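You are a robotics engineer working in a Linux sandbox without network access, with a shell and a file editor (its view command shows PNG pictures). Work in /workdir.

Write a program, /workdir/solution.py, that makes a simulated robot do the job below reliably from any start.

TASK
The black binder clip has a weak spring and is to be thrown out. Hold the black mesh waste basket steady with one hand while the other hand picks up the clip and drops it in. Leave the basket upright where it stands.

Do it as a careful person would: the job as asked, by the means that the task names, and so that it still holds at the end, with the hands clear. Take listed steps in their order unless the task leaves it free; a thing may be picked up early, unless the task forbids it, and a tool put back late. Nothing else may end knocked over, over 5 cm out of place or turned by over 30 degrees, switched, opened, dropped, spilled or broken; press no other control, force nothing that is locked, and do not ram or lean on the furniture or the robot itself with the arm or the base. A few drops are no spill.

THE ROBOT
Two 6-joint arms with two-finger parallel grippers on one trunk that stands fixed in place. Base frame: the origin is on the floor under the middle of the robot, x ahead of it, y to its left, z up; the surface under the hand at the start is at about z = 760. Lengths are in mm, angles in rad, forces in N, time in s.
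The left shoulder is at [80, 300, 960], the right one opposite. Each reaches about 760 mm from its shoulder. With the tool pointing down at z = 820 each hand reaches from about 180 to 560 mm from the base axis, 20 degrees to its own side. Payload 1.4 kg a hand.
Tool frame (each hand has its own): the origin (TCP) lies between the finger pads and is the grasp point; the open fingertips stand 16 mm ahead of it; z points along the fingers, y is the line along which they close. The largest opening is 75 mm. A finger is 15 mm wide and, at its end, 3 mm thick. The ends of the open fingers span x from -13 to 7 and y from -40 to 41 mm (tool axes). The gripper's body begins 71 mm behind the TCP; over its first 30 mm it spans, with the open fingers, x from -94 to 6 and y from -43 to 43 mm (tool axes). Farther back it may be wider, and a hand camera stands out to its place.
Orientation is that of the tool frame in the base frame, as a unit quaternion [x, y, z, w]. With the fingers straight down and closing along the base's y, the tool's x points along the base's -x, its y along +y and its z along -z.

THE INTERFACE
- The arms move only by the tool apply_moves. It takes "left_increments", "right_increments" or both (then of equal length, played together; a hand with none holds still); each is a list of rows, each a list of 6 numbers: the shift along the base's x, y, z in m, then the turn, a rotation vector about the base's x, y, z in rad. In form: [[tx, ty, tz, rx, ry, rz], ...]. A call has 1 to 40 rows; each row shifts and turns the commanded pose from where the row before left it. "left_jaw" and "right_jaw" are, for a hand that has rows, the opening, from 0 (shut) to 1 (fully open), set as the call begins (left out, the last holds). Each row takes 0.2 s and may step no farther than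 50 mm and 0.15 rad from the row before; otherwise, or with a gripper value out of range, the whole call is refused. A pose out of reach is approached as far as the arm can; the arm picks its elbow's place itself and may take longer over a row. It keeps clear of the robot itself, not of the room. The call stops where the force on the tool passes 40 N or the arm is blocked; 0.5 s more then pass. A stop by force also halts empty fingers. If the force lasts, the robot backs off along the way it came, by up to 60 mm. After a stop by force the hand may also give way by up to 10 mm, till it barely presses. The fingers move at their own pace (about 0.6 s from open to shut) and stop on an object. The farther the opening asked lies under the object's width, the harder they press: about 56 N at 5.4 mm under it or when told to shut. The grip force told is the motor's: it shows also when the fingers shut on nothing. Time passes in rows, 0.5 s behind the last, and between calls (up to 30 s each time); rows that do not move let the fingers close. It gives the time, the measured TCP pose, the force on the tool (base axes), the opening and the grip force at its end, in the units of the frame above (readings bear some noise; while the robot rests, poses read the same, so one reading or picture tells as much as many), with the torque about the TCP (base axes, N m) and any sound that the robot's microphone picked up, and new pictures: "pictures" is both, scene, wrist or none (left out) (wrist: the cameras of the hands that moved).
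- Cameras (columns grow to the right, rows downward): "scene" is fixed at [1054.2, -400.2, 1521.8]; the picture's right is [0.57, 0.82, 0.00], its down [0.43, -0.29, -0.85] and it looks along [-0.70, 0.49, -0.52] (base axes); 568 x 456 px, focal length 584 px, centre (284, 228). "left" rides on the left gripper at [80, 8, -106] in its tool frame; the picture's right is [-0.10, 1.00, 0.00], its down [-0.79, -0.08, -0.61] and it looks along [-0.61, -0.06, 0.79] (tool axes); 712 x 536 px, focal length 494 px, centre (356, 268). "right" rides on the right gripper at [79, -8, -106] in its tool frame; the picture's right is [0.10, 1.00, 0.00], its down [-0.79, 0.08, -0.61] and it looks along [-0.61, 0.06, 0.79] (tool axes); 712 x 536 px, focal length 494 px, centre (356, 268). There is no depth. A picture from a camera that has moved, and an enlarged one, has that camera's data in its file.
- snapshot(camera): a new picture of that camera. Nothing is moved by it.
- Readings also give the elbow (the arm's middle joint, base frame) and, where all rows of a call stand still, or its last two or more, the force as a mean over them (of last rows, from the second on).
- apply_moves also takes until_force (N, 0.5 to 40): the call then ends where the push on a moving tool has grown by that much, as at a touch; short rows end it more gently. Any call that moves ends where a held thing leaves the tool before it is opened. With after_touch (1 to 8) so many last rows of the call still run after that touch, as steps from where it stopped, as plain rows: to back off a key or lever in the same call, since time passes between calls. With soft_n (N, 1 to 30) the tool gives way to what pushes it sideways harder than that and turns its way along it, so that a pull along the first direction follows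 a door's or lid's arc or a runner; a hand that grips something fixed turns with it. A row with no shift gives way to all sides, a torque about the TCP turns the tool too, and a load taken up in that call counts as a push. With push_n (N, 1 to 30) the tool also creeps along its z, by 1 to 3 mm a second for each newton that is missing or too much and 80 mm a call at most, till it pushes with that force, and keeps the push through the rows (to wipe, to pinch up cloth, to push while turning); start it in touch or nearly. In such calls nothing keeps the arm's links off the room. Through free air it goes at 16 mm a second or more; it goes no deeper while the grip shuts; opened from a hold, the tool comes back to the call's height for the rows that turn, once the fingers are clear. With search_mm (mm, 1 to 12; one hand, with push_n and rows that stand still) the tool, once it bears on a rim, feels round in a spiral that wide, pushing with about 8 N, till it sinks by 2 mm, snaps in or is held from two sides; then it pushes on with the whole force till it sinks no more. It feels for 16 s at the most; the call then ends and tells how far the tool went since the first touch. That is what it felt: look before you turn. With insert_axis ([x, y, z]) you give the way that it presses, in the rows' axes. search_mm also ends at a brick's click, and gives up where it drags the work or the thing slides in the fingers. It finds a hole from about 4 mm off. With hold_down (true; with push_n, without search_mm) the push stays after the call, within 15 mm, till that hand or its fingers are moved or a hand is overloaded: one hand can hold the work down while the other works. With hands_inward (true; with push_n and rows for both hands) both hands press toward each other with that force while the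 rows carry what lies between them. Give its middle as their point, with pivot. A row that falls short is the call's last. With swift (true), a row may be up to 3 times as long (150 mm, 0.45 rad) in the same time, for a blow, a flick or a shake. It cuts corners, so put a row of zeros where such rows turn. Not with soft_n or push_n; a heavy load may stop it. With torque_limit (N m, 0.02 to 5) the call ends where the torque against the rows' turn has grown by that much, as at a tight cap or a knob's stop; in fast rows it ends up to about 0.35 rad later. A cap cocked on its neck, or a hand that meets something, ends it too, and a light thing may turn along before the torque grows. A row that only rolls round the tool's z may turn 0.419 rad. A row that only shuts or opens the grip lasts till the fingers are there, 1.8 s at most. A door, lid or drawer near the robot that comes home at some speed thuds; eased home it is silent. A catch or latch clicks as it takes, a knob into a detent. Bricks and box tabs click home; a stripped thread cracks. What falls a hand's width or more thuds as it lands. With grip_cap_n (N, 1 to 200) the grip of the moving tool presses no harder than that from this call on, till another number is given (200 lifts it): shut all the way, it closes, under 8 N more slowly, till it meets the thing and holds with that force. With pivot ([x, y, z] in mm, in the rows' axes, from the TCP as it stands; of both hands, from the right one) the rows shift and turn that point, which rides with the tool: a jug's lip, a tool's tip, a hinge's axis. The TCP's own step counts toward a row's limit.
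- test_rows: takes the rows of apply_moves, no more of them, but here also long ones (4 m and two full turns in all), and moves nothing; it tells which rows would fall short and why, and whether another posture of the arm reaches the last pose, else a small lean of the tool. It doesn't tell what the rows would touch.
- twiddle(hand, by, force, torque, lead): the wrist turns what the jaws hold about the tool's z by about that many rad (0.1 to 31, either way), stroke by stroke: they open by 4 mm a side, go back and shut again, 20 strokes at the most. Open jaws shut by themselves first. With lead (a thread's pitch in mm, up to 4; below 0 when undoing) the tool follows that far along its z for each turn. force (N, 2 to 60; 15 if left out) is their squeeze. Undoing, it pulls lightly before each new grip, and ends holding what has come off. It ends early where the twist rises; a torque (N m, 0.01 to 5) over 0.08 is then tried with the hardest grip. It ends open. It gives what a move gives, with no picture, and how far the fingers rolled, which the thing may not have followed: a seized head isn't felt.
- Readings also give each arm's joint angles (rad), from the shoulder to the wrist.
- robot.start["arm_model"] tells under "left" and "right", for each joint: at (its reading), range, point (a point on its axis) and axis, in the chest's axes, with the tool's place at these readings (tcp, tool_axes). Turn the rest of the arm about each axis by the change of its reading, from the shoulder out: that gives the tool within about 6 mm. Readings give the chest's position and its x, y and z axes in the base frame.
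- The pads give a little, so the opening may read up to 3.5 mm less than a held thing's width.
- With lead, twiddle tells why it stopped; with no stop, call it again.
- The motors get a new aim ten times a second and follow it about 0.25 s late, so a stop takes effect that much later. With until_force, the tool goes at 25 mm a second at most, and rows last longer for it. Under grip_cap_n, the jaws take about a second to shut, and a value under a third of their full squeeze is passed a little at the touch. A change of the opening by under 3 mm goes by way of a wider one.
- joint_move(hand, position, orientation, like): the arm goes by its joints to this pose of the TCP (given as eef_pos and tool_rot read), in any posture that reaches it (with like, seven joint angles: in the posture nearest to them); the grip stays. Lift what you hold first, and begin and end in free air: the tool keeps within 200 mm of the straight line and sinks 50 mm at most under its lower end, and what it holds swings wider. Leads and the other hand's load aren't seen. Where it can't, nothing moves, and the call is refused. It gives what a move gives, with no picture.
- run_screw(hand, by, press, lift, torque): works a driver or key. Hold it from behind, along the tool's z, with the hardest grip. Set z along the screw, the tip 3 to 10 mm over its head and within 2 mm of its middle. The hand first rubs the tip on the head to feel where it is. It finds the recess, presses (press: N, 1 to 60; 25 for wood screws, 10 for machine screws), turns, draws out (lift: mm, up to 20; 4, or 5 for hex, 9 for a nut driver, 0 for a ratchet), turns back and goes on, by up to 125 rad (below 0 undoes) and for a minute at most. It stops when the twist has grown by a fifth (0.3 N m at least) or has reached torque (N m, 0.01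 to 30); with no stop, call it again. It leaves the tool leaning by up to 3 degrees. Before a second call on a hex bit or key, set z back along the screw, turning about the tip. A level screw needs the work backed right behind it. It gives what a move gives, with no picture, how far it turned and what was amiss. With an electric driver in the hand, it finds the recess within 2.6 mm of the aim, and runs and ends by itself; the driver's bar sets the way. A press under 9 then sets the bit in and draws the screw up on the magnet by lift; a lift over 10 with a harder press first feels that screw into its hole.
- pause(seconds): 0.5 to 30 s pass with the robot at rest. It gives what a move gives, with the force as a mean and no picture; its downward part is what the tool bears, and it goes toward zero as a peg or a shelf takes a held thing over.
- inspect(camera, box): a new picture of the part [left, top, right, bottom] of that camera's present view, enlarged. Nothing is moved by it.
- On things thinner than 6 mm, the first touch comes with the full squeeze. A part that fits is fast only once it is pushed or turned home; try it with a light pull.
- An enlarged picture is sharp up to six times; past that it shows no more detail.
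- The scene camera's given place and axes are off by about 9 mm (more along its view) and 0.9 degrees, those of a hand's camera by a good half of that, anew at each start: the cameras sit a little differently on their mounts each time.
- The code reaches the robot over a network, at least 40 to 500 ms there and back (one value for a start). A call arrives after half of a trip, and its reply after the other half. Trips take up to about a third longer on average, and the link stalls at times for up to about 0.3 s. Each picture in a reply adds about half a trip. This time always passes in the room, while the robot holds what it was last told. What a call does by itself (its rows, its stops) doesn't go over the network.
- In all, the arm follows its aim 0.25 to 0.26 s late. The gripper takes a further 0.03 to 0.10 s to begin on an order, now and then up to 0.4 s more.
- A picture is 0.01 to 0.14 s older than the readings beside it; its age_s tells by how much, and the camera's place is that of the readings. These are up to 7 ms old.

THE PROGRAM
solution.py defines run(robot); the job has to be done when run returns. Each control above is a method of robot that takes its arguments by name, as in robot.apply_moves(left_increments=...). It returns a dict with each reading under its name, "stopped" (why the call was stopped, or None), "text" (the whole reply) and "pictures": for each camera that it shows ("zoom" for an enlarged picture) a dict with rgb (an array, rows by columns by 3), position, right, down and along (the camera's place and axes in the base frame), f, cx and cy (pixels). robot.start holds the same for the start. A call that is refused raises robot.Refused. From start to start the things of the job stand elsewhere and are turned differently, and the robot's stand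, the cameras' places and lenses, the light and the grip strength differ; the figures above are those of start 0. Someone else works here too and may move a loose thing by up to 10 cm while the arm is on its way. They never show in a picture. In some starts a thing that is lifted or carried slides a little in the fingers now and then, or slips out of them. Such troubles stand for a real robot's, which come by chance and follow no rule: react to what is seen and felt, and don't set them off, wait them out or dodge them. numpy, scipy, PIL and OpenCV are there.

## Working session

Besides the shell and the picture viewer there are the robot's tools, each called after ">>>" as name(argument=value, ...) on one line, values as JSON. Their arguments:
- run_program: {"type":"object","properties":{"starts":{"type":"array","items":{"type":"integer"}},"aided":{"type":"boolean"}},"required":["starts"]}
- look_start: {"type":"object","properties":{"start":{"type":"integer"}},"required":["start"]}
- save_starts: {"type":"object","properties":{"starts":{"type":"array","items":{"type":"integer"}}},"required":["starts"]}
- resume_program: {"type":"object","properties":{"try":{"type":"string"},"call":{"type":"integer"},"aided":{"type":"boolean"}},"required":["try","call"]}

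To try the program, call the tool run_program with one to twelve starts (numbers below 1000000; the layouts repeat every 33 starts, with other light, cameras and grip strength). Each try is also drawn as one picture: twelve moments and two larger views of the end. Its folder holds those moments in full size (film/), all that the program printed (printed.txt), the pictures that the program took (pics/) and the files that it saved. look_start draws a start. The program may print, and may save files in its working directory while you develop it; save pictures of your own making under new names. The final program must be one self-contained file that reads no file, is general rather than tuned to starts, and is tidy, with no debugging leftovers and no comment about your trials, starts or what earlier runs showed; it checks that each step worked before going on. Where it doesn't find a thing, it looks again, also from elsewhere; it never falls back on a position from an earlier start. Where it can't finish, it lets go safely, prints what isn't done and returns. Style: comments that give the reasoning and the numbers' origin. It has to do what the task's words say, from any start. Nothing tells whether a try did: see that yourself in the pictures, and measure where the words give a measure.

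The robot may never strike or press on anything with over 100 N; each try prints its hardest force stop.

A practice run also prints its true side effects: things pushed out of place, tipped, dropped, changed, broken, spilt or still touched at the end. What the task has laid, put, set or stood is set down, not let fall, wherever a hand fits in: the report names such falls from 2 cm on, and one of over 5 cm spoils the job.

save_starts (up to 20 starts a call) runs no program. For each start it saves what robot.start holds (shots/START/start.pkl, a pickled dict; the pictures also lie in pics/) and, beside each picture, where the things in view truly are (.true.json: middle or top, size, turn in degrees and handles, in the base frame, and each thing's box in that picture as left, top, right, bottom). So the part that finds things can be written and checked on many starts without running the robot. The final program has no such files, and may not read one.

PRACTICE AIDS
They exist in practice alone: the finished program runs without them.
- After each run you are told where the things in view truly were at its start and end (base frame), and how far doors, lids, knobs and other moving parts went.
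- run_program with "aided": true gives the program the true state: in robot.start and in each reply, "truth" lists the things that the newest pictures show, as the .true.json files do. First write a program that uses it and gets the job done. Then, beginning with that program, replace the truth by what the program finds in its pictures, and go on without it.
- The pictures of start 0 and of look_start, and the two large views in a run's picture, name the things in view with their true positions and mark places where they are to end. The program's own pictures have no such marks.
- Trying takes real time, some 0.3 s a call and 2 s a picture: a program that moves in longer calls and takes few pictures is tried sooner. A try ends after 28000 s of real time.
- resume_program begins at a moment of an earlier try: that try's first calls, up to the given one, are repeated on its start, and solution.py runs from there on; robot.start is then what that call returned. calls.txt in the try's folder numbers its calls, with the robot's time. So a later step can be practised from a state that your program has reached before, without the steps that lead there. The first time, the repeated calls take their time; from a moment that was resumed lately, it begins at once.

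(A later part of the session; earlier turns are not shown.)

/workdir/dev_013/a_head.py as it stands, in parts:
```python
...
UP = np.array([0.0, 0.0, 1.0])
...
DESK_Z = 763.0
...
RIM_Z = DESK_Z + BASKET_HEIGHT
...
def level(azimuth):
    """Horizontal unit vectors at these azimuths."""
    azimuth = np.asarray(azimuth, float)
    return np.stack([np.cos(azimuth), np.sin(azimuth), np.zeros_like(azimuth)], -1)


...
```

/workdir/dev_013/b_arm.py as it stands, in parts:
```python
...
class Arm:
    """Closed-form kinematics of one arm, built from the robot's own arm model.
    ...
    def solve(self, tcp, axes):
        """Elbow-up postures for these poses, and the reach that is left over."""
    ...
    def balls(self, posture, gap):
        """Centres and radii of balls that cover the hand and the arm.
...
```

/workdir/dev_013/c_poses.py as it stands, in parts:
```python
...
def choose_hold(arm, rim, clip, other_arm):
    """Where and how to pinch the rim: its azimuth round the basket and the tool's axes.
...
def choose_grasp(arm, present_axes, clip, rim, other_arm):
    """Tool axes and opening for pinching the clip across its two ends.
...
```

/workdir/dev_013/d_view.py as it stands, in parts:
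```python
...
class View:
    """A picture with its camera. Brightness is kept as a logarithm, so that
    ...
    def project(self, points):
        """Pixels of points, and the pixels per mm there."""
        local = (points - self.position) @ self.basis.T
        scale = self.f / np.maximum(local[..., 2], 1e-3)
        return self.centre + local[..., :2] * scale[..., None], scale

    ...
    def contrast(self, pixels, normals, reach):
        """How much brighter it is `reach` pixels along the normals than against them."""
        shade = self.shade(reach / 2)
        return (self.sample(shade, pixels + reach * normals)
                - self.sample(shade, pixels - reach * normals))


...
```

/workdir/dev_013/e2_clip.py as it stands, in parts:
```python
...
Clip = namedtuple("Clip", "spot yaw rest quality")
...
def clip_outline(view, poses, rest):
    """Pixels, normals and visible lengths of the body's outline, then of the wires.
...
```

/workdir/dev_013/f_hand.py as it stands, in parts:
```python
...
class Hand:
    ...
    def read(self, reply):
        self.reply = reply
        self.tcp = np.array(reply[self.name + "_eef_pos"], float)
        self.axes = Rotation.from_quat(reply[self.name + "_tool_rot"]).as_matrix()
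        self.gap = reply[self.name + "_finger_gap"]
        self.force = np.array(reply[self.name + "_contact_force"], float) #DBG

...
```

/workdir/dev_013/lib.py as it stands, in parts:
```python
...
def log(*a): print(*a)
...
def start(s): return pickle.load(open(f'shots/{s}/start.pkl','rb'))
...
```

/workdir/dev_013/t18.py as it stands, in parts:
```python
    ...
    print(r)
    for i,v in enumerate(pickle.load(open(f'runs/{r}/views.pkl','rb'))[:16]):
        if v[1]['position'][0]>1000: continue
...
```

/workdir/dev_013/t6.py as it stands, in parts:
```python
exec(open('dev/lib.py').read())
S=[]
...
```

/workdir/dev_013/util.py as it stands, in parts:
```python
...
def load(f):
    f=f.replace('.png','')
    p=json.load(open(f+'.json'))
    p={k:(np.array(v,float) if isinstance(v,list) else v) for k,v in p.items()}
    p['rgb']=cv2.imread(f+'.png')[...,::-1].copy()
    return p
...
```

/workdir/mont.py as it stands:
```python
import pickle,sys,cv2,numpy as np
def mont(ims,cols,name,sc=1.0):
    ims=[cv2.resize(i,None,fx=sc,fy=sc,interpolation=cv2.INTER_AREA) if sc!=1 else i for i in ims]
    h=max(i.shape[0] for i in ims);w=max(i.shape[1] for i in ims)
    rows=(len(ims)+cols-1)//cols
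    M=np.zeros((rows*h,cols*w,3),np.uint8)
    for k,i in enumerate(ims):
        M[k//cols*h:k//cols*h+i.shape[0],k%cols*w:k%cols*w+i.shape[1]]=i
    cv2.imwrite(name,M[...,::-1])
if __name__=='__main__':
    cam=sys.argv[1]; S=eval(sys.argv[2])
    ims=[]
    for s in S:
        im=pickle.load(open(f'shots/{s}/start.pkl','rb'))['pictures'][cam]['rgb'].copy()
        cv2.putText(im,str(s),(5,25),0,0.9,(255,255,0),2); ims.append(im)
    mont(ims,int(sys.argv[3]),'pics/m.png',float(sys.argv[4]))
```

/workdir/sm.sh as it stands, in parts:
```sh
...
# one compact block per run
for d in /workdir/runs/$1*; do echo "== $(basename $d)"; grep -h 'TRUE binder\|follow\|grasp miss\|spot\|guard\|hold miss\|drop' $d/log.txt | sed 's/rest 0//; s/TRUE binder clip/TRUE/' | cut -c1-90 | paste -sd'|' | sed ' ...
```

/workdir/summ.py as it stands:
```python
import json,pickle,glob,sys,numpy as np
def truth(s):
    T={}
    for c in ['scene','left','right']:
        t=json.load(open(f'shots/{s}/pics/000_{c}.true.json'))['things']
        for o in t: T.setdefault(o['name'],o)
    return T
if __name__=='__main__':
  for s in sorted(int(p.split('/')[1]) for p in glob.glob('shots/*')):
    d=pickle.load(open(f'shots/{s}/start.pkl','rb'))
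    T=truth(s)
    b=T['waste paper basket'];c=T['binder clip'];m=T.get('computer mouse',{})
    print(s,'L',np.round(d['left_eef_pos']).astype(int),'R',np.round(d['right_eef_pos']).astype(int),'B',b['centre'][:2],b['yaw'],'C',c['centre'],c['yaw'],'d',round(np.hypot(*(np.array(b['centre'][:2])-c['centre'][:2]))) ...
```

```bash
cd /workdir && for s in 1037 1071 1077 1052 1005 1009; do echo == $s; grep -v '^  t=\|shift\|basket\|^rim\|mouse\|hold miss\|^drop' runs/018_start$s/log.txt | sed 's/TRUE binder clip/TRUE/; s/  */ /g' | cut -c1-100 | paste -sd'|'; done
```

```text
== 1037
 TRUE [618.0, 202.0, 771.0] -142.0 0|spot None 0.62 #0 [ 250.2 -158.3 759.4] yaw 91 rest 0 q 0.39|spot None 0.61 #1 [ 644.6 -158.8 763.2] yaw 175 rest 0 q 0.33|spot None 0.60 #2 [ 544.7 -321.4 763.4] yaw 180 rest 0 q 0.43|spot left 0.83 #3 [606.1 228.9 759.2] yaw 219 rest 0 q 0.86|grasp [ 0. 24. 0.] room 89 height 65 spare 27 cost 0.1|follow [ 2.5 -12.8 -2.1] #7 [608.6 216.1 757.1] yaw 219 rest 0 q 0.85|grasp [ 0. 27. 0.] room 81 height 58 spare 33 cost 0.1|follow [-1.3 -4.1 3. ] #8 [607.3 212. 760.1] yaw 220 rest 0 q 0.84|follow [-0.7 0.5 1.2] #9 [606.6 212.5 761.3] yaw 220 rest 0 q 0.75|grasp miss across 0.4 along -2.0 height -0.7|TEST SLIP at row 3 of 20| TRUE [583.0, 221.0, 776.0] -170.0 90|spot left 0.42 #10 [658.3 148.9 765. ] yaw 324 rest 2 q 0.30|spot None 0.77 #11 [569.1 228.8 755.2] yaw 168 rest 3 q 0.56|spot None 0.72 #12 [ 385.1 -124. 771.2] yaw 217 rest 2 q 0.44|spot None 0.72 #13 [505.3 49.4 767.1] yaw 237 rest 1 q 0.47|grasp [0. 0. 6.] room 50 height 70 spare 46 cost 0.7|follow [17. 12.3 7.1] #14 [586.1 241.1 762.3] yaw 175 rest 3 q 0.65|grasp [-10. -9. 6.] room 39 height 58 spare 36 cost 1.1|follow [-0.6 -2.9 2.2] #15 [585.5 238.2 764.5] yaw 170 rest 3 q 0.67|follow [ 0.3 -0. 1.7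] #16 [585.8 238.2 766.2] yaw 173 rest 3 q 0.68|grasp miss across 0.5 along -0.2 height -3.1
== 1071
 TRUE [595.0, 178.0, 771.0] 111.0 0|spot None 0.68 #0 [601.7 196.5 761.9] yaw 111 rest 0 q 0.66|grasp [ 0. 24. 0.] room 83 height 65 spare 34 cost 0.0| TRUE [596.0, 178.0, 771.0] 111.0 0|follow [ 13.8 -16.8 -0.1] #4 [615.5 179.7 761.9] yaw 108 rest 0 q 0.76|grasp [ 0. 27. -3.] room 75 height 59 spare 36 cost 0.4| TRUE [597.0, 177.0, 771.0] 111.0 0|follow [-1.6 4.1 2.2] #5 [613.9 183.7 764.1] yaw 108 rest 0 q 0.77| TRUE [597.0, 177.0, 771.0] 110.0 0|follow [-0.4 -1.3 -0. ] #6 [613.4 182.4 764.1] yaw 108 rest 0 q 0.81|grasp miss across 0.3 along -3.1 height 1.1|TEST SLIP at row 9 of 22| TRUE [512.0, 132.0, 771.0] 98.0 2|spot None 0.80 #7 [520. 148.7 768.2] yaw 97 rest 0 q 0.70|grasp [ 0. 6. -3.] room 36 height 73 spare 36 cost -0.2|follow [ 8.2 -16.6 -4.4] #8 [528.2 132.2 763.8] yaw 94 rest 0 q 0.77|grasp [10. 3. -9.] room 29 height 71 spare 29 cost 3.0|follow [ 0.1 0.2 -1.7] #9 [528.4 132.4 762.1] yaw 95 rest 0 q 0.81| TRUE [512.0, 132.0, 771.0] 97.0 2|follow [-1.6 -0.3 0.9] #10 [526.8 132.2 763. ] yaw 94 rest 0 q 0.72|grasp miss across -0.6 along -2.7 height -2.9
== 1077
 TRUE [552.0, 141.0, 771.0] -135.0 1|spot None 0.74 #0 [ 50.4 -176.9 766.1] yaw 289 rest 0 q 0.45|spot None 0.73 #1 [530.5 165. 762.3] yaw 224 rest 0 q 0.68|grasp [0. 9. 0.] room 106 height 74 spare 39 cost -0.3|follow [ 7.6 -17.4 1.4] #5 [538.1 147.6 763.6] yaw 225 rest 0 q 0.79|grasp [ 0. 12. 0.] room 94 height 75 spare 38 cost -0.4|follow [ 1.2 3.5 -1.2] #6 [539.2 151.2 762.4] yaw 226 rest 0 q 0.75|follow [ 1. 3.8 -0.3] #7 [540.2 155. 762.2] yaw 225 rest 0 q 0.62|grasp miss across -4.7 along -5.0 height 0.8|TEST SLIP at row 3 of 22| TRUE [519.0, 157.0, 776.0] 59.0 90|spot left 0.44 #8 [579.4 36.8 775.2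] yaw 149 rest 2 q 0.43|spot None 0.73 #9 [521.7 177.8 760.6] yaw 134 rest 3 q 0.67|grasp [0. 6. 0.] room 101 height 73 spare 45 cost -0.1|follow [ 15.1 -11.1 -10.6] #10 [536.7 166.7 750. ] yaw 127 rest 3 q 0.58|grasp [0. 9. 0.] room 97 height 74 spare 36 cost -0.4| TRUE [534.0, 206.0, 776.0] -67.0 90|follow [ -6.7 -18. -4.8] #11 [530. 148.7 745.2] yaw 121 rest 3 q 0.10|spot left 0.61 #12 [545.1 211.1 761.4] yaw 129 rest 3 q 0.64|spot left 0.73 #13 [550.7 206.6 757.4] yaw 131 rest 3 q 0.79|grasp [0. 9. 0.] room 128 height 74 spare 30 cost 0.0|follow [-1.9 7. -2.8] #14 [548.7 213.6 754.6] yaw 127 rest 3 q 0.58|grasp [0. 9. 0.] room 141 height 74 spare 34 cost -0.4|follow [-2.1 2.5 6.2] #15 [546.6 216.1 760.8] yaw 128 rest 3 q 0.62|follow [ 0.1 1.4 -1. ] #16 [546.7 217.4 759.8] yaw 125 rest 3 q 0.64|grasp miss across -2.9 along -0.4 height 0.2
== 1052
 TRUE [585.0, 105.0, 771.0] -135.0 1|spot None 0.64 #0 [544.6 102. 760. ] yaw 224 rest 0 q 0.65|grasp [ 0. 15. 0.] room 82 height 75 spare 30 cost -0.2|follow [25.3 14.8 -1. ] #4 [569.9 116.8 759.1] yaw 229 rest 0 q 0.77|grasp [ 0. 21. 0.] room 110 height 71 spare 37 cost -0.1|follow [ 0.2 -1.3 1.9] #5 [570.1 115.5 761. ] yaw 229 rest 0 q 0.74|follow [1. 1.2 0.2] #6 [571.1 116.7 761.2] yaw 229 rest 0 q 0.71|grasp miss across -1.7 along -3.5 height 1.5|TEST SLIP at row 1 of 20| TRUE [552.0, 115.0, 770.0] -114.0 3|spot None 0.77 #7 [819.9 127.7 757.7] yaw 42 rest 2 q 0.44|spot None 0.76 #8 [506.3 105.9 762.8] yaw 247 rest 0 q 0.56|spot None 0.67 #9 [433. -83.2 765.6] yaw 33 rest 2 q 0.47|grasp [0. 6. 0.] room 82 height 73 spare 28 cost -0.4|follow [26.5 17.4 -3.8] #10 [532.7 123.3 759. ] yaw 252 rest 0 q 0.73|grasp [ 0. 12. 0.] room 105 height 75 spare 37 cost -0.4|follow [ 2.8 -1.6 0.6] #11 [535.6 121.7 759.6] yaw 253 rest 0 q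 0.76|follow [0. 0.3 0.2] #12 [535.6 122. 759.7] yaw 252 rest 0 q 0.44|grasp miss across -0.5 along -2.9 height 0.1
== 1005
 TRUE [595.0, 178.0, 771.0] 111.0 0|spot None 0.76 #0 [619.7 212.5 754.5] yaw 292 rest 0 q 0.58|spot None 0.70 #1 [ 562.5 -433.9 764.4] yaw 270 rest 0 q 0.43|spot None 0.65 #2 [976.8 -22.9 762.8] yaw 64 rest 0 q 0.34|grasp [ 0. 27. 0.] room 94 height 58 spare 31 cost 0.2| TRUE [596.0, 178.0, 771.0] 111.0 0|follow [ -3.6 -32.7 10.7] #6 [616.1 179.8 765.2] yaw 287 rest 0 q 0.69|grasp [ 0. 27. -3.] room 74 height 59 spare 35 cost 0.3| TRUE [573.0, 133.0, 771.0] 106.0 0|follow [ 0. 0. -0.6] #7 [616.1 179.8 764.6] yaw 287 rest 0 q -0.00|spot left 0.47 #8 [588.9 135.5 765.3] yaw 104 rest 0 q 0.49|spot None 0.70 #9 [ 562.7 -433.2 765.1] yaw 269 rest 0 q 0.43|spot None 0.68 #10 [596.3 107.9 761.9] yaw 140 rest 0 q 0.34|spot None 0.66 #11 [976.8 -22.7 763.3] yaw 64 rest 0 q 0.34|spot left 0.74 #12 [590.4 137.4 764.9] yaw 102 rest 0 q 0.75|grasp [-5. 18. -9.] room 34 height 74 spare 25 cost 2.7|follow [ 1.5 -4.9 -1.2] #13 [591.9 132.5 763.7] yaw 103 rest 0 q 0.68|grasp [ -5. 18. -12.] room 33 height 73 spare 29 cost 3.9|follow [-2.1 3.7 1.1] #14 [589.9 136.1 764.8] yaw 104 rest 0 q 0.80|follow [-0.2 -0.9 -1.1] #15 [589.7 135.2 763.7] yaw 104 rest 0 q 0.71|grasp miss across -1.3 along -2.3 height 0.7|spot left 0.71 #16 [572.6 139.2 765.3] yaw 107 rest 0 q 0.69|spot left 0.75 #17 [576.8 135.5 762.6] yaw 108 rest 0 q 0.79|grasp [-5. 15. -9.] room 32 height 74 spare 29 cost 3.4| TRUE [555.0, 135.0, 771.0] 112.0 0|follow [-4. -0.6 1.8] #18 [572.8 134.9 764.4] yaw 109 rest 0 q 0.76|grasp [ 0. 12. -12.] room 37 height 72 spare 31 cost 3.4|follow [-1.6 3.6 -0.2] #19 [571.2 138.5 764.2] yaw 109 rest 0 q 0.84|follow [-1.4 -0.3 0. ] #20 [569.8 138.2 764.2] yaw 109 rest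 0 q 0.78|grasp miss across -0.6 along -1.6 height -0.0|TEST SLIP at row 2 of 22| TRUE [536.0, 149.0, 771.0] 115.0 0|spot left 0.51 #21 [586.8 303.7 765.2] yaw 43 rest 1 q 0.47|spot None 0.82 #22 [563.1 188. 762.5] yaw 296 rest 2 q 0.69|grasp [ 0. 15. 0.] room 78 height 75 spare 34 cost -0.3|follow [-11.8 -35.3 5. ] #23 [551.3 152.8 767.6] yaw 291 rest 2 q 0.56|grasp [ 0. 9. -6.] room 47 height 73 spare 31 cost 0.5|follow [3.5 1.3 2.1] #24 [554.8 154.1 769.7] yaw 291 rest 2 q 0.60|grasp [ 0. 9. -6.] room 49 height 73 spare 27 cost 0.6|follow [-0.2 2.1 -3.2] #25 [554.6 156.2 766.5] yaw 293 rest 2 q 0.55|follow [-3. -0.9 -2.4] #26 [551.6 155.3 764.1] yaw 293 rest 2 q 0.57|grasp miss across -1.7 along -4.2 height 2.2|spot left 0.75 #27 [542.8 153.7 763.7] yaw 121 rest 0 q 0.71|spot left 0.74 #28 [546.7 151.9 762.5] yaw 119 rest 0 q 0.75|grasp [ 0. 6. -6.] room 52 height 73 spare 29 cost 0.8| TRUE [527.0, 148.0, 771.0] 122.0 0|follow [-4.3 -1.6 2.3] #29 [542.4 150.3 764.7] yaw 119 rest 0 q 0.81|grasp [ 0. 6. -6.] room 49 height 73 spare 32 cost 0.5|follow [-1.2 3.6 -1.3] #30 [541.2 153.9 763.5] yaw 120 rest 0 q 0.80|follow [-1.8 -0.4 0.2] #31 [539.4 153.5 763.7] yaw 119 rest 0 q 0.80|grasp miss across -1.5 along -3.3 height -2.9|spot left 0.83 #32 [538.8 119.3 763. ] yaw 81 rest 0 q 0.81|grasp [-20. 42. -3.] room 26 height 23 spare 155 cost 5.5| TRUE [523.0, 123.0, 765.0] -95.0 166|follow [-1.6 0.3 5.4] #33 [537.2 119.6 768.4] yaw 83 rest 0 q 0.70|grasp [-25. 42. -3.] room 28 height 23 spare 154 cost 5.6|follow [ 4.6 -1.3 -3.7] #34 [541.7 118.2 764.6] yaw 83 rest 0 q 0.76|follow [ 1.7 -1.9 -0.4] #35 [543.4 116.3 764.2] yaw 88 rest 0 q 0.60|grasp miss across 1.0 along 2.6 height 2.3
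== 1009
 TRUE [519.0, 38.0, 771.0] -135.0 1|spot None 0.77 #0 [530.6 73.6 768.5] yaw 222 rest 0 q 0.68|grasp [ 0. 15. 0.] room 135 height 75 spare 30 cost -0.1|follow [-23.2 -32.1 -2.2] #4 [507.4 41.5 766.3] yaw 223 rest 0 q 0.68|grasp [ 0. 15. 0.] room 98 height 75 spare 36 cost -0.3|follow [ 0.2 -1.2 0.4] #5 [507.6 40.3 766.8] yaw 222 rest 0 q 0.76|grasp [ 0. 15. 0.] room 97 height 75 spare 35 cost -0.3|follow [ 1. 1.9 -2.7] #6 [508.6 42.2 764.1] yaw 222 rest 0 q 0.75|follow [ 0.1 2.8 -0.6] #7 [508.7 45.1 763.5] yaw 223 rest 0 q 0.59|grasp miss across -1.5 along -5.7 height 1.7|TEST SLIP at row 13 of 23| TRUE [566.0, -18.0, 771.0] -131.0 0|spot None 0.76 #8 [576.4 14.4 768.1] yaw 226 rest 0 q 0.68|grasp [ 0. 30. 0.] room 103 height 51 spare 27 cost 0.3|follow [-21.3 -27.9 0.2] #9 [555.1 -13.5 768.3] yaw 225 rest 0 q 0.77|grasp [ 0. 30. 0.] room 70 height 51 spare 32 cost 0.3|follow [ 1. -5.5 -1. ] #10 [556. -19. 767.3] yaw 226 rest 0 q 0.83|grasp [ 0. 30. 0.] room 65 height 51 spare 29 cost 0.3|follow [-0.6 5.3 0. ] #11 [555.4 -13.7 767.4] yaw 226 rest 0 q 0.83|follow [-0.8 2.1 0.1] #12 [554.6 -11.6 767.4] yaw 222 rest 0 q 0.68|grasp miss across -1.9 along -4.6 height 0.7
```

```bash
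cd /workdir && grep -A7 'grasp miss' runs/018_start1005/log.txt | grep '^  t=\|miss' | sed 's/lag/ lag/' | cut -c1-175; python3 - <<'EOF'
import cv2,numpy as np
def tile(r,k):
    im=cv2.imread(f'/workdir/runs/{r}/fits.png'); return im[k//4*300:k//4*300+300,k%4*400:k%4*400+400]
T=[tile('018_start1005',k) for k in (14,15,16,20,22,25,26,31,32,35)]+[tile('018_start1002',k) for k in (30,8)]
cv2.imwrite('/workdir/pics/t24.png',np.vstack([np.hstack(T[i:i+4]) for i in range(0,12,4)]))
EOF
```

```text
grasp miss across -1.3 along -2.3 height 0.7
  t=88.2 l n=3 d=[0. 0. 0.] p_n=200 jaw=0.0 -> [588.  136.7 788. ]  lag [-2.8  3.1 -7. ] gap 31.9 F [ 0.8 -0.7  2.2]  
  t=91.4 l n=11 d=[-28.2  14.4 100.9]  -> [557.1 149.4 874.4]  lag [-0.1  4.8  7.4] gap 0.0 F [-0.8  0.6  0. ] stopped in row 11 (left hand): the held thing left the tool; the
  t=92.7 l n=3 d=[0. 0. 0.] p_n=200 jaw=0.0 -> [557.1 149.4 874.4]  lag [0. 0. 0.] gap 0.0 F [ 0.6  0.6 -0.2]  
  t=94.3 l n=3 d=[0. 0. 0.] jaw=0.6 -> [556.7 149.7 874.3]  lag [ 0.4 -0.3  0.1] gap 44.9 F [-2.7  0.7 -0.9]  
  t=95.2 l n=1 d=[0. 0. 0.] res=wrist -> [556.7 149.7 874.3]  lag [ 0.4 -0.3  0.1] gap 44.9 F [-3.6  0.9 -0.9]  
  t=104.2 l n=15 d=[-84.3  89.6 112. ] jaw=1.0 -> [472.6 239.7 979.7]  lag [ 0.2 -0.7  6.7] gap 74.8 F [-0.3 -0.6 -1.5]  
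grasp miss across -0.6 along -1.6 height -0.0
  t=126.5 l n=3 d=[0. 0. 0.] p_n=200 jaw=0.0 -> [568.3 141.2 785.5]  lag [-2.1 -1.3 -6. ] gap 32.5 F [ 4.3 -1.1  1. ]  
  t=129.5 l n=11 d=[-21.9  10.6 105.9]  -> [542.3 150.6 875.7]  lag [ 2.  -0.1  9.7] gap 32.5 F [-6.7 -0.2 -2.4]  
  t=130.8 l n=3 d=[0. 0. 0.] p_n=200 jaw=0.0 -> [542.3 150.6 876. ]  lag [ 2.  -0.1  9.4] gap 32.5 F [ 0.1 -0.6 -2.2]  
  t=132.6 l n=2 d=[ 4.7  6.9 20.4]  -> [547.5 156.7 898.3]  lag [1.5 0.7 7.6] gap 32.4 F [ 0.3 -0.9  0.4]  
  t=133.8 l n=2 d=[ 9.1  9.6 46.8] jaw=0.51 -> [557.7 170.5 945.2]  lag [ 0.4 -3.5  7.4] gap 38.4 F [ 7.9 -1.9  1.2]  ['heard: thud']
grasp miss across -1.7 along -4.2 height 2.2
  t=175.2 l n=3 d=[0. 0. 0.] p_n=200 jaw=0.0 -> [554.1 155.8 786.7]  lag [-3.5  1.1 -7.6] gap 31.3 F [ 2.3 -1.5  1.8]  
  t=178.2 l n=11 d=[-15.9   4.1 106.7]  -> [532.6 160.6 874.3]  lag [ 2.1  0.3 11.5] gap 0.0 F [0.2 0.1 0.2] stopped in row 11 (left hand): the held thing left the tool; the c
  t=179.6 l n=3 d=[0. 0. 0.] p_n=200 jaw=0.0 -> [532.6 160.6 874.4]  lag [ 0.   0.  -0.1] gap 0.0 F [-0.3 -0.8  0.5]  
  t=181.3 l n=3 d=[0. 0. 0.] jaw=0.6 -> [532.6 160.8 874.4]  lag [ 0.  -0.2 -0.1] gap 45.0 F [-0.4 -1.  -0.3]  
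  t=182.3 l n=1 d=[0. 0. 0.] res=wrist -> [532.6 160.8 874.4]  lag [ 0.  -0.2 -0.1] gap 45.0 F [-0.7  0.9  0. ]  
  t=191.2 l n=17 d=[-89.5  92.9 110.5] jaw=1.0 -> [445.8 252.8 981.2]  lag [-2.7  0.7  3.6] gap 75.0 F [ 1.9 -0.8 -0.4]  
grasp miss across -1.5 along -3.3 height -2.9
  t=216.2 l n=3 d=[0. 0. 0.] p_n=200 jaw=0.0 -> [541.5 154.2 781.1]  lag [-2.2  0.9 -4.7] gap 31.3 F [ 5.5 -1.4  2.9]  
  t=219.6 l n=12 d=[-12.8   4.1 112.8]  -> [525.8 158.8 878.5]  lag [ 0.8  0.4 10.7] gap 0.0 F [ 0.2 -0.4  0. ] stopped in row 12 (left hand): the held thing left the tool; th
  t=221.0 l n=3 d=[0. 0. 0.] p_n=200 jaw=0.0 -> [525.8 158.7 878.6]  lag [ 0.   0.1 -0.1] gap 0.0 F [-0.7  0.7  0. ]  
  t=222.8 l n=3 d=[0. 0. 0.] jaw=0.6 -> [525.7 158.5 878.6]  lag [ 0.1  0.3 -0.1] gap 45.3 F [-2.3  0.  -0.1]  
  t=223.8 l n=1 d=[0. 0. 0.] res=wrist -> [525.7 158.5 878.6]  lag [ 0.1  0.3 -0.1] gap 45.3 F [-2.3 -0.2 -1.1]  
grasp miss across 1.0 along 2.6 height 2.3
  t=251.9 l n=3 d=[0. 0. 0.] p_n=200 jaw=0.0 -> [538.2 122.2 786.7]  lag [-2.7 -1.4 -7.5] gap 33.4 F [-1.8  0.5  2.1]  
  t=255.0 l n=12 d=[-46.6  33.5  86. ]  -> [490.1 153.4 861.1]  lag [-1.2  1.   4.2] gap 33.4 F [ 3.6 -1.6 -1.2]  
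  t=256.4 l n=3 d=[0. 0. 0.] p_n=200 jaw=0.0 -> [490.  153.5 861.1]  lag [-1.1  0.9  4.2] gap 33.4 F [ 3.9 -1.5 -0.4]  
  t=261.8 l n=20 d=[  20.4 -200.8  205.4]  -> [ 510.3  -42.  1075.6]  lag [-1.  -4.4 -5. ] gap 33.4 F [-5.6  4.  -3.7]  
  t=263.2 l n=3 d=[0. 0. 0.] p_n=200 jaw=0.0 -> [ 510.4  -42.  1075.3]  lag [-1.1 -4.4 -4.7] gap 33.4 F [-4.4  4.3 -2.2]  
  t=265.7 l n=4 d=[0. 0. 0.] jaw=1.0 -> [ 511.1  -41.6 1074.3]  lag [-1.8 -4.8 -3.7] gap 75.0 F [0.6 0.3 0.6]  ['heard: thud']
```

View /workdir/pics/t24.png

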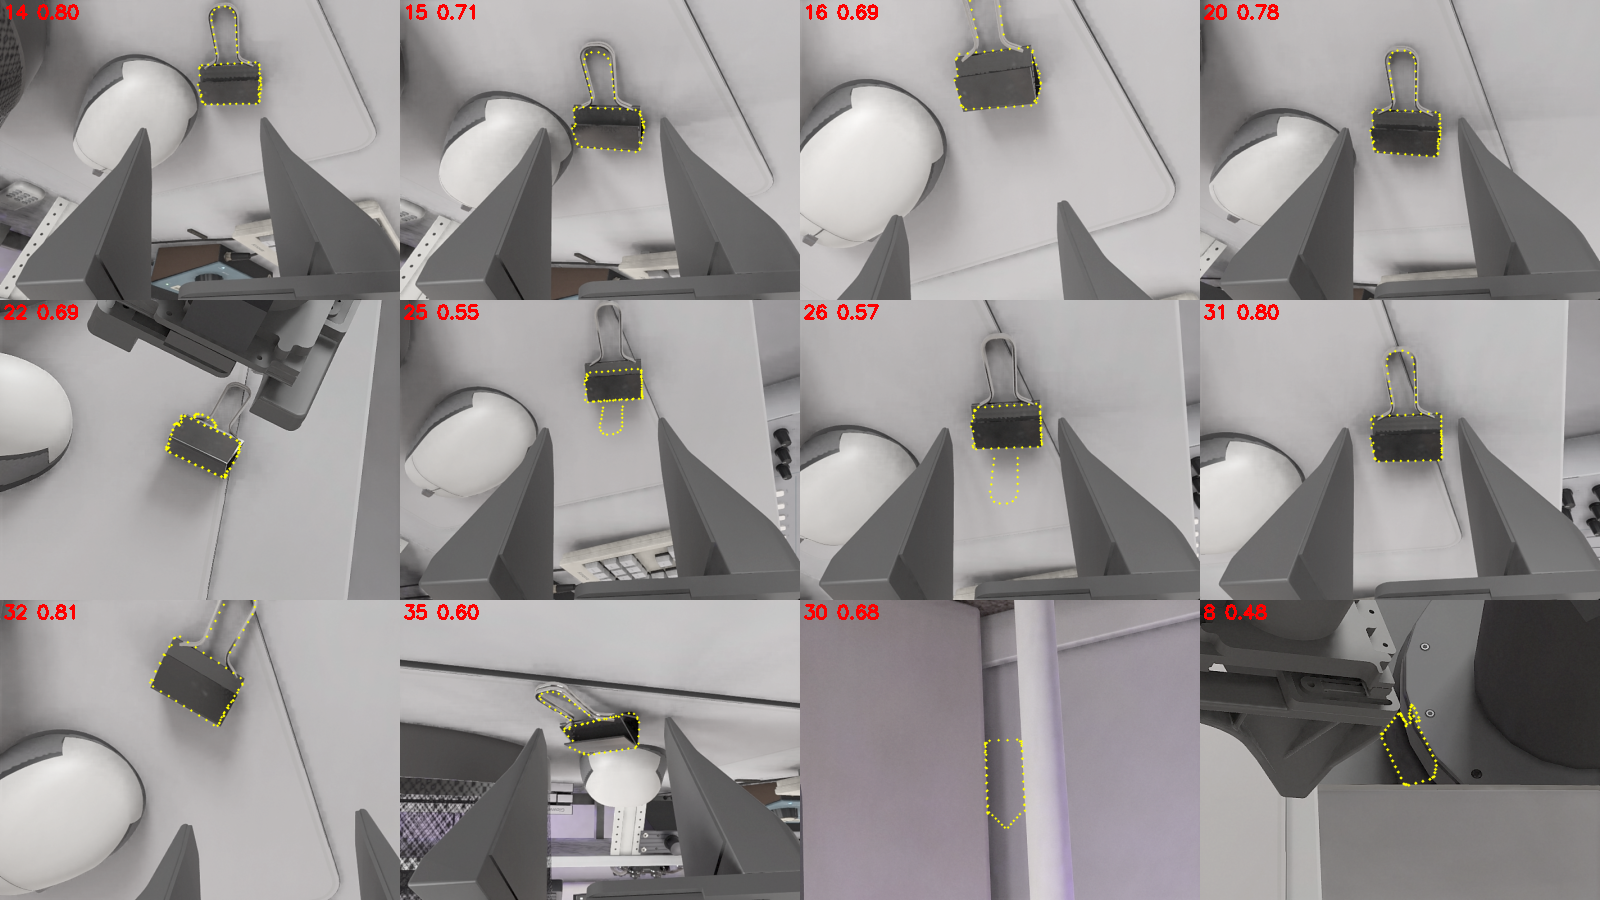

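```bash
cd /workdir && grep -m1 -o 'stopped in row.*' runs/018_start1005/log.txt; cat > dev/t25.py <<'EOF'
exec(open('dev/lib.py').read())
import re
S=[]
for d in sorted(glob.glob('runs/01[1-9]*')+glob.glob('runs/0[2-9]*')):
    if not os.path.exists(d+'/views.pkl'): continue
    V=pickle.load(open(d+'/views.pkl','rb')); L=open(d+'/log.txt').read().split('\n')
    tr=None
    for i,l in enumerate(L):
        if 'TRUE binder' in l: tr=np.array(eval(l[l.index('['):l.index(']')+1]))
        m=re.search(r'#(\d+) ',l)
        if m and l.startswith(('spot','follow')):
            k=int(m.group(1)); v=V[k]; c=Clip(*v[3])
            nxt=[x for x in L[i:i+12] if 'TRUE binder' in x][:1]
            cands=[tr]+[np.array(eval(x[x.index('['):x.index(']')+1])) for x in nxt]
            ok=min(np.linalg.norm((c.spot-t)[:2]) for t in cands)<(50 if 'None' in l else 32) and tr[2]<785 and tr[2]>750
            S.append(dict(run=d[5:],k=k,kind=' '.join(l.split()[:2]) if l.startswith('spot') else 'follow',ok=ok,pic=v[1],pos=v[2],clip=tuple(c)))
pickle.dump(S,open('dev/clips.pkl','wb'))
from collections import Counter
print(Counter((s['kind'],s['ok']) for s in S))
EOF
python3 dev/t25.py; cat > dev/t26.py <<'EOF'
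exec(open('dev/lib.py').read())
S=pickle.load(open('dev/clips.pkl','rb'))
def feats(v,c):
    best=None
    sc=v.project(c.spot)[1]; reach=max(round(1*sc),1.5)
    (px,n,w),_=clip_outline(v,np.r_[c.spot,c.yaw,0,0][None],c.rest); px,n,w=px[0],n[0],w[0]
    con=v.contrast(px,n,max(2*sc,2))
    d=level(np.arange(8)*np.pi/4)[:,:2]; W=np.maximum(0,d@n.T)**2*w
    side=((W*np.tanh(con/0.5)).sum(1)/(W.sum(1)+1e-9)).min()
    med=np.median(con[w>0])
    return side,med
rows=[]
for s in S:
    if s['kind']=='follow': continue
    v=View(s['pic']); v.position=s['pos']; c=Clip(*s['clip'])
    rows.append((s['ok'],c.quality,*feats(v,c),s['run'],s['k'],s['kind'],c.rest))
for ok in (True,False):
    R=[r for r in rows if r[0]==ok]; print(ok,len(R))
    for j,nm in (1,'q'),(2,'side'),(3,'med'): print('  ',nm,np.round(np.percentile([r[j] for r in R],[0,5,25,50,75,95,100])*100))
    for r in sorted(R,key=lambda r:r[2]*(1 if ok else -1))[:10]: print('    ',' '.join(f'{x:.2f}' if isinstance(x,(float,np.floating)) else str(x) for x in r[1:]))
EOF
python3 dev/t26.py
```

```text
stopped in row 11 (left hand): the held thing left the tool; the commanded pose is now the measured one ['stopped in row 11 (left hand): the held thing left the tool; the commanded pose is now the measured one']
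Counter({('follow', np.True_): 151, ('spot None', np.False_): 66, ('spot None', np.True_): 48, ('spot left', np.True_): 20, ('spot left', np.False_): 16, ('follow', np.False_): 5})
True 68
   q [34. 47. 66. 73. 79. 83. 86.]
   side [-0.  1. 53. 63. 78. 85. 93.]
   med [ 46.  55.  68.  78.  91. 111. 131.]
     0.34 -0.00 0.46 018_start1005 10 spot None 0
     0.46 0.00 0.83 011_start6 16 spot left 0
     0.47 0.00 0.81 011_start6 19 spot left 0
     0.46 0.01 0.80 011_start6 5 spot left 0
     0.49 0.02 0.61 018_start1005 8 spot left 0
     0.64 0.10 1.31 018_start1077 12 spot left 3
     0.51 0.13 0.60 018_start1012 6 spot left 0
     0.58 0.27 0.55 018_start1005 0 spot None 0
     0.71 0.35 0.86 012_start9 0 spot None 0
     0.56 0.35 0.49 013_start44 6 spot left 0
False 82
   q [30. 34. 39. 43. 45. 48. 68.]
   side [-11.  -1.   7.  16.  24.  47.  49.]
   med [11. 19. 39. 46. 51. 72. 82.]
     0.34 0.49 0.49 018_start1005 11 spot None 0
     0.34 0.49 0.49 018_start1005 2 spot None 0
     0.45 0.49 0.51 018_start1077 0 spot None 0
     0.43 0.48 0.44 018_start1005 9 spot None 0
     0.43 0.47 0.47 018_start1005 1 spot None 0
     0.44 0.43 0.49 018_start1002 14 spot None 0
     0.44 0.43 0.50 018_start1002 21 spot None 0
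     0.44 0.42 0.49 018_start1002 10 spot None 0
     0.43 0.40 0.60 013_start81 2 spot None 0
     0.44 0.36 0.46 013_start81 1 spot None 0
```

```bash
cd /workdir && python3 - <<'EOF'
import glob,numpy as np
for d in sorted(glob.glob('runs/0*')):
    try: L=open(d+'/log.txt').read().split('\n')
    except: continue
    P=None
    for l in L:
        if 'grasp miss' in l: break
        if 'TRUE binder' in l:
            p=np.array(eval(l[l.index('['):l.index(']')+1])); y=float(l.split(']')[1].split()[0])
            if P is not None and np.linalg.norm(p-P[0])>10: print(d[5:],P[0][:2],'->',(p-P[0])[:2],round(np.linalg.norm(p-P[0])),'turn',y-P[1])
            P=p,y
EOF
cat dev/t19.py
```

```text
011_start2 [545. 125.] -> [ 14. -24.] 28 turn -4.0
011_start5 [622. 205.] -> [42. 32.] 53 turn 0.0
011_start7 [498.   8.] -> [ -8. -29.] 30 turn 1.0
012_start20 [501.   8.] -> [-24. -18.] 30 turn -1.0
012_start27 [590. 172.] -> [ -4. -29.] 29 turn -1.0
012_start9 [451. -38.] -> [-60. -67.] 90 turn -8.0
013_start44 [568.  76.] -> [ -7. -51.] 51 turn 4.0
013_start47 [618. 202.] -> [57. -5.] 57 turn -7.0
013_start49 [522. 226.] -> [-27. -51.] 58 turn -1.0
018_start1005 [596. 178.] -> [-23. -45.] 51 turn -5.0
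018_start1012 [515. -37.] -> [-26. -48.] 55 turn -14.0
exec(open('dev/lib.py').read())
import json
for k in range(33):
    s=start(k); A={n:Arm(s['arm_model'][n],np.array(s['chest position'])) for n in('left','right')}
    T=truth(k); B,C=T['waste paper basket'],T['binder clip']
    rim=np.array(B['centre'][:2]+[RIM_Z]); yaw=np.radians(C['yaw']); spot=np.array(C['centre'][:2]+[DESK_Z])-15*level(yaw+np.pi/2)
    ax0=Rotation.from_quat(s['left_tool_rot']).as_matrix()
    L=A['left'].balls(A['left'].solve(np.array(s['left_eef_pos']),ax0)[0],75)
    az,ax=choose_hold(A['right'],rim,spot,L); R=A['right'].balls(A['right'].solve(rim+level(az)*126-UP*10,ax)[0],7)
    for d in (0,20) if spot[0]>600 else (0,):
        print(k,d,spot,end=' ')
        t=time.time()
        try: choose_grasp(A['left'],ax0,Clip(spot+[d,0,0],yaw,0,1),rim,R)
        except Trouble as e: print(e)
print(time.time()-t)
```

```bash
cd /workdir && cat > dev/t27.py <<'EOF'
exec(open('dev/lib.py').read())
from multiprocessing import Pool
OUT=[]
def log(*a): OUT.append(a)
def one(k):
    s=start(k); A={n:Arm(s['arm_model'][n],np.array(s['chest position'])) for n in('left','right')}
    T=truth(k); B,C=T['waste paper basket'],T['binder clip']
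    rim=np.array(B['centre'][:2]+[RIM_Z]); yaw=np.radians(C['yaw']); spot=np.array(C['centre'][:2]+[DESK_Z])-15*level(yaw+np.pi/2)
    ax0=Rotation.from_quat(s['left_tool_rot']).as_matrix()
    L=A['left'].balls(A['left'].solve(np.array(s['left_eef_pos']),ax0)[0],75)
    az,ax=choose_hold(A['right'],rim,spot,L); R=A['right'].balls(A['right'].solve(rim+level(az)*126-UP*10,ax)[0],7)
    def t(p,y):
        try: choose_grasp(A['left'],ax0,Clip(p,y,0,1),rim,R); c=float(OUT[-1][-1].split()[-1]); return '.' if c<8 else 'o' if c<30 else 'O'
        except Trouble: return 'X'
    a=' '.join(''.join(t(spot+r*level(d),yaw) for d in np.radians(np.arange(0,360,45))) for r in (45,90))
    b=''.join(t(spot,y) for y in np.radians(np.arange(0,180,22.5)))
    return f'{k:2d} {spot[:2]} yaw {C["yaw"]:5.0f} moved(45,90; dirs 0..315): {a}  turned: {b}'
with Pool(2) as P:
    for l in P.map(one,range(33)): print(l)
EOF
time OMP_NUM_THREADS=1 python3 dev/t27.py
```

```text
 0 [639.2 163.8] yaw   142 moved(45,90; dirs 0..315): ......oo o.....Xo  turned: ........
 1 [553.4  93.6] yaw  -135 moved(45,90; dirs 0..315): ........ ........  turned: ........
 2 [554.6 136.5] yaw   140 moved(45,90; dirs 0..315): ........ .......o  turned: ........
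 3 [395.7 331.1] yaw    -5 moved(45,90; dirs 0..315): ........ ........  turned: ........
 4 [550.6  98.8] yaw  -136 moved(45,90; dirs 0..315): ........ ........  turned: ........
 5 [610.5 195.4] yaw   -50 moved(45,90; dirs 0..315): ......oo .....oXX  turned: ........
 6 [648.4 188.6] yaw  -135 moved(45,90; dirs 0..315): ........ o.......  turned: ........
 7 [503.1  22.1] yaw   160 moved(45,90; dirs 0..315): ........ ........  turned: ........
 8 [473. 140.] yaw   -90 moved(45,90; dirs 0..315): ........ ........  turned: ........
 9 [437.1 -43.6] yaw   -68 moved(45,90; dirs 0..315): ........ .....oXo  turned: ........
10 [463.3  41.1] yaw   -31 moved(45,90; dirs 0..315): ........ ......o.  turned: ........
11 [556.7  66.2] yaw   -49 moved(45,90; dirs 0..315): ........ ......oo  turned: ........
12 [577.4 185.6] yaw  -135 moved(45,90; dirs 0..315): ........ ........  turned: ........
13 [641.4  51.6] yaw  -135 moved(45,90; dirs 0..315): ........ X......X  turned: .......o
14 [608.8 213.8] yaw  -142 moved(45,90; dirs 0..315): ........ ........  turned: ........
15 [609.  183.4] yaw   111 moved(45,90; dirs 0..315): ........ ......X.  turned: ........
16 [511.4 215.4] yaw   -45 moved(45,90; dirs 0..315): ........ ........  turned: ........
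17 [579.4  42.6] yaw  -135 moved(45,90; dirs 0..315): ........ ........  turned: ........
18 [541.7  49.1] yaw   114 moved(45,90; dirs 0..315): ......o. ......Xo  turned: ........
19 [508.4  48.6] yaw  -135 moved(45,90; dirs 0..315): ........ ........  turned: ........
20 [490.   -2.2] yaw   -47 moved(45,90; dirs 0..315): ........ o....ooo  turned: ........
21 [541.4 151.6] yaw  -135 moved(45,90; dirs 0..315): ........ ........  turned: ........
22 [507.7 -50.1] yaw   -29 moved(45,90; dirs 0..315): ........ o.....oo  turned: ........
23 [487.4 134.6] yaw  -135 moved(45,90; dirs 0..315): ........ ........  turned: ........
24 [684.4 224.6] yaw  -135 moved(45,90; dirs 0..315): ........ Xo.....o  turned: o......o
25 [644.2  32. ] yaw   118 moved(45,90; dirs 0..315): o....ooo Xo...oXX  turned: ......oo
26 [710.6 206.5] yaw    26 moved(45,90; dirs 0..315): oo.....o XX....OX  turned: o......o
27 [594.9 187.2] yaw   161 moved(45,90; dirs 0..315): ........ o......o  turned: ........
28 [542.5  17.6] yaw   130 moved(45,90; dirs 0..315): ........ ......oo  turned: ........
29 [574.4 115.6] yaw  -135 moved(45,90; dirs 0..315): ........ ........  turned: ........
30 [506.4  12.4] yaw   124 moved(45,90; dirs 0..315): ........ ......oo  turned: ........
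31 [552.4 140.6] yaw  -135 moved(45,90; dirs 0..315): ........ ........  turned: ........
32 [544.4 148.6] yaw  -135 moved(45,90; dirs 0..315): ........ ........  turned: ........
real	2m14.934s
user	3m5.318s
sys	0m56.742s
```

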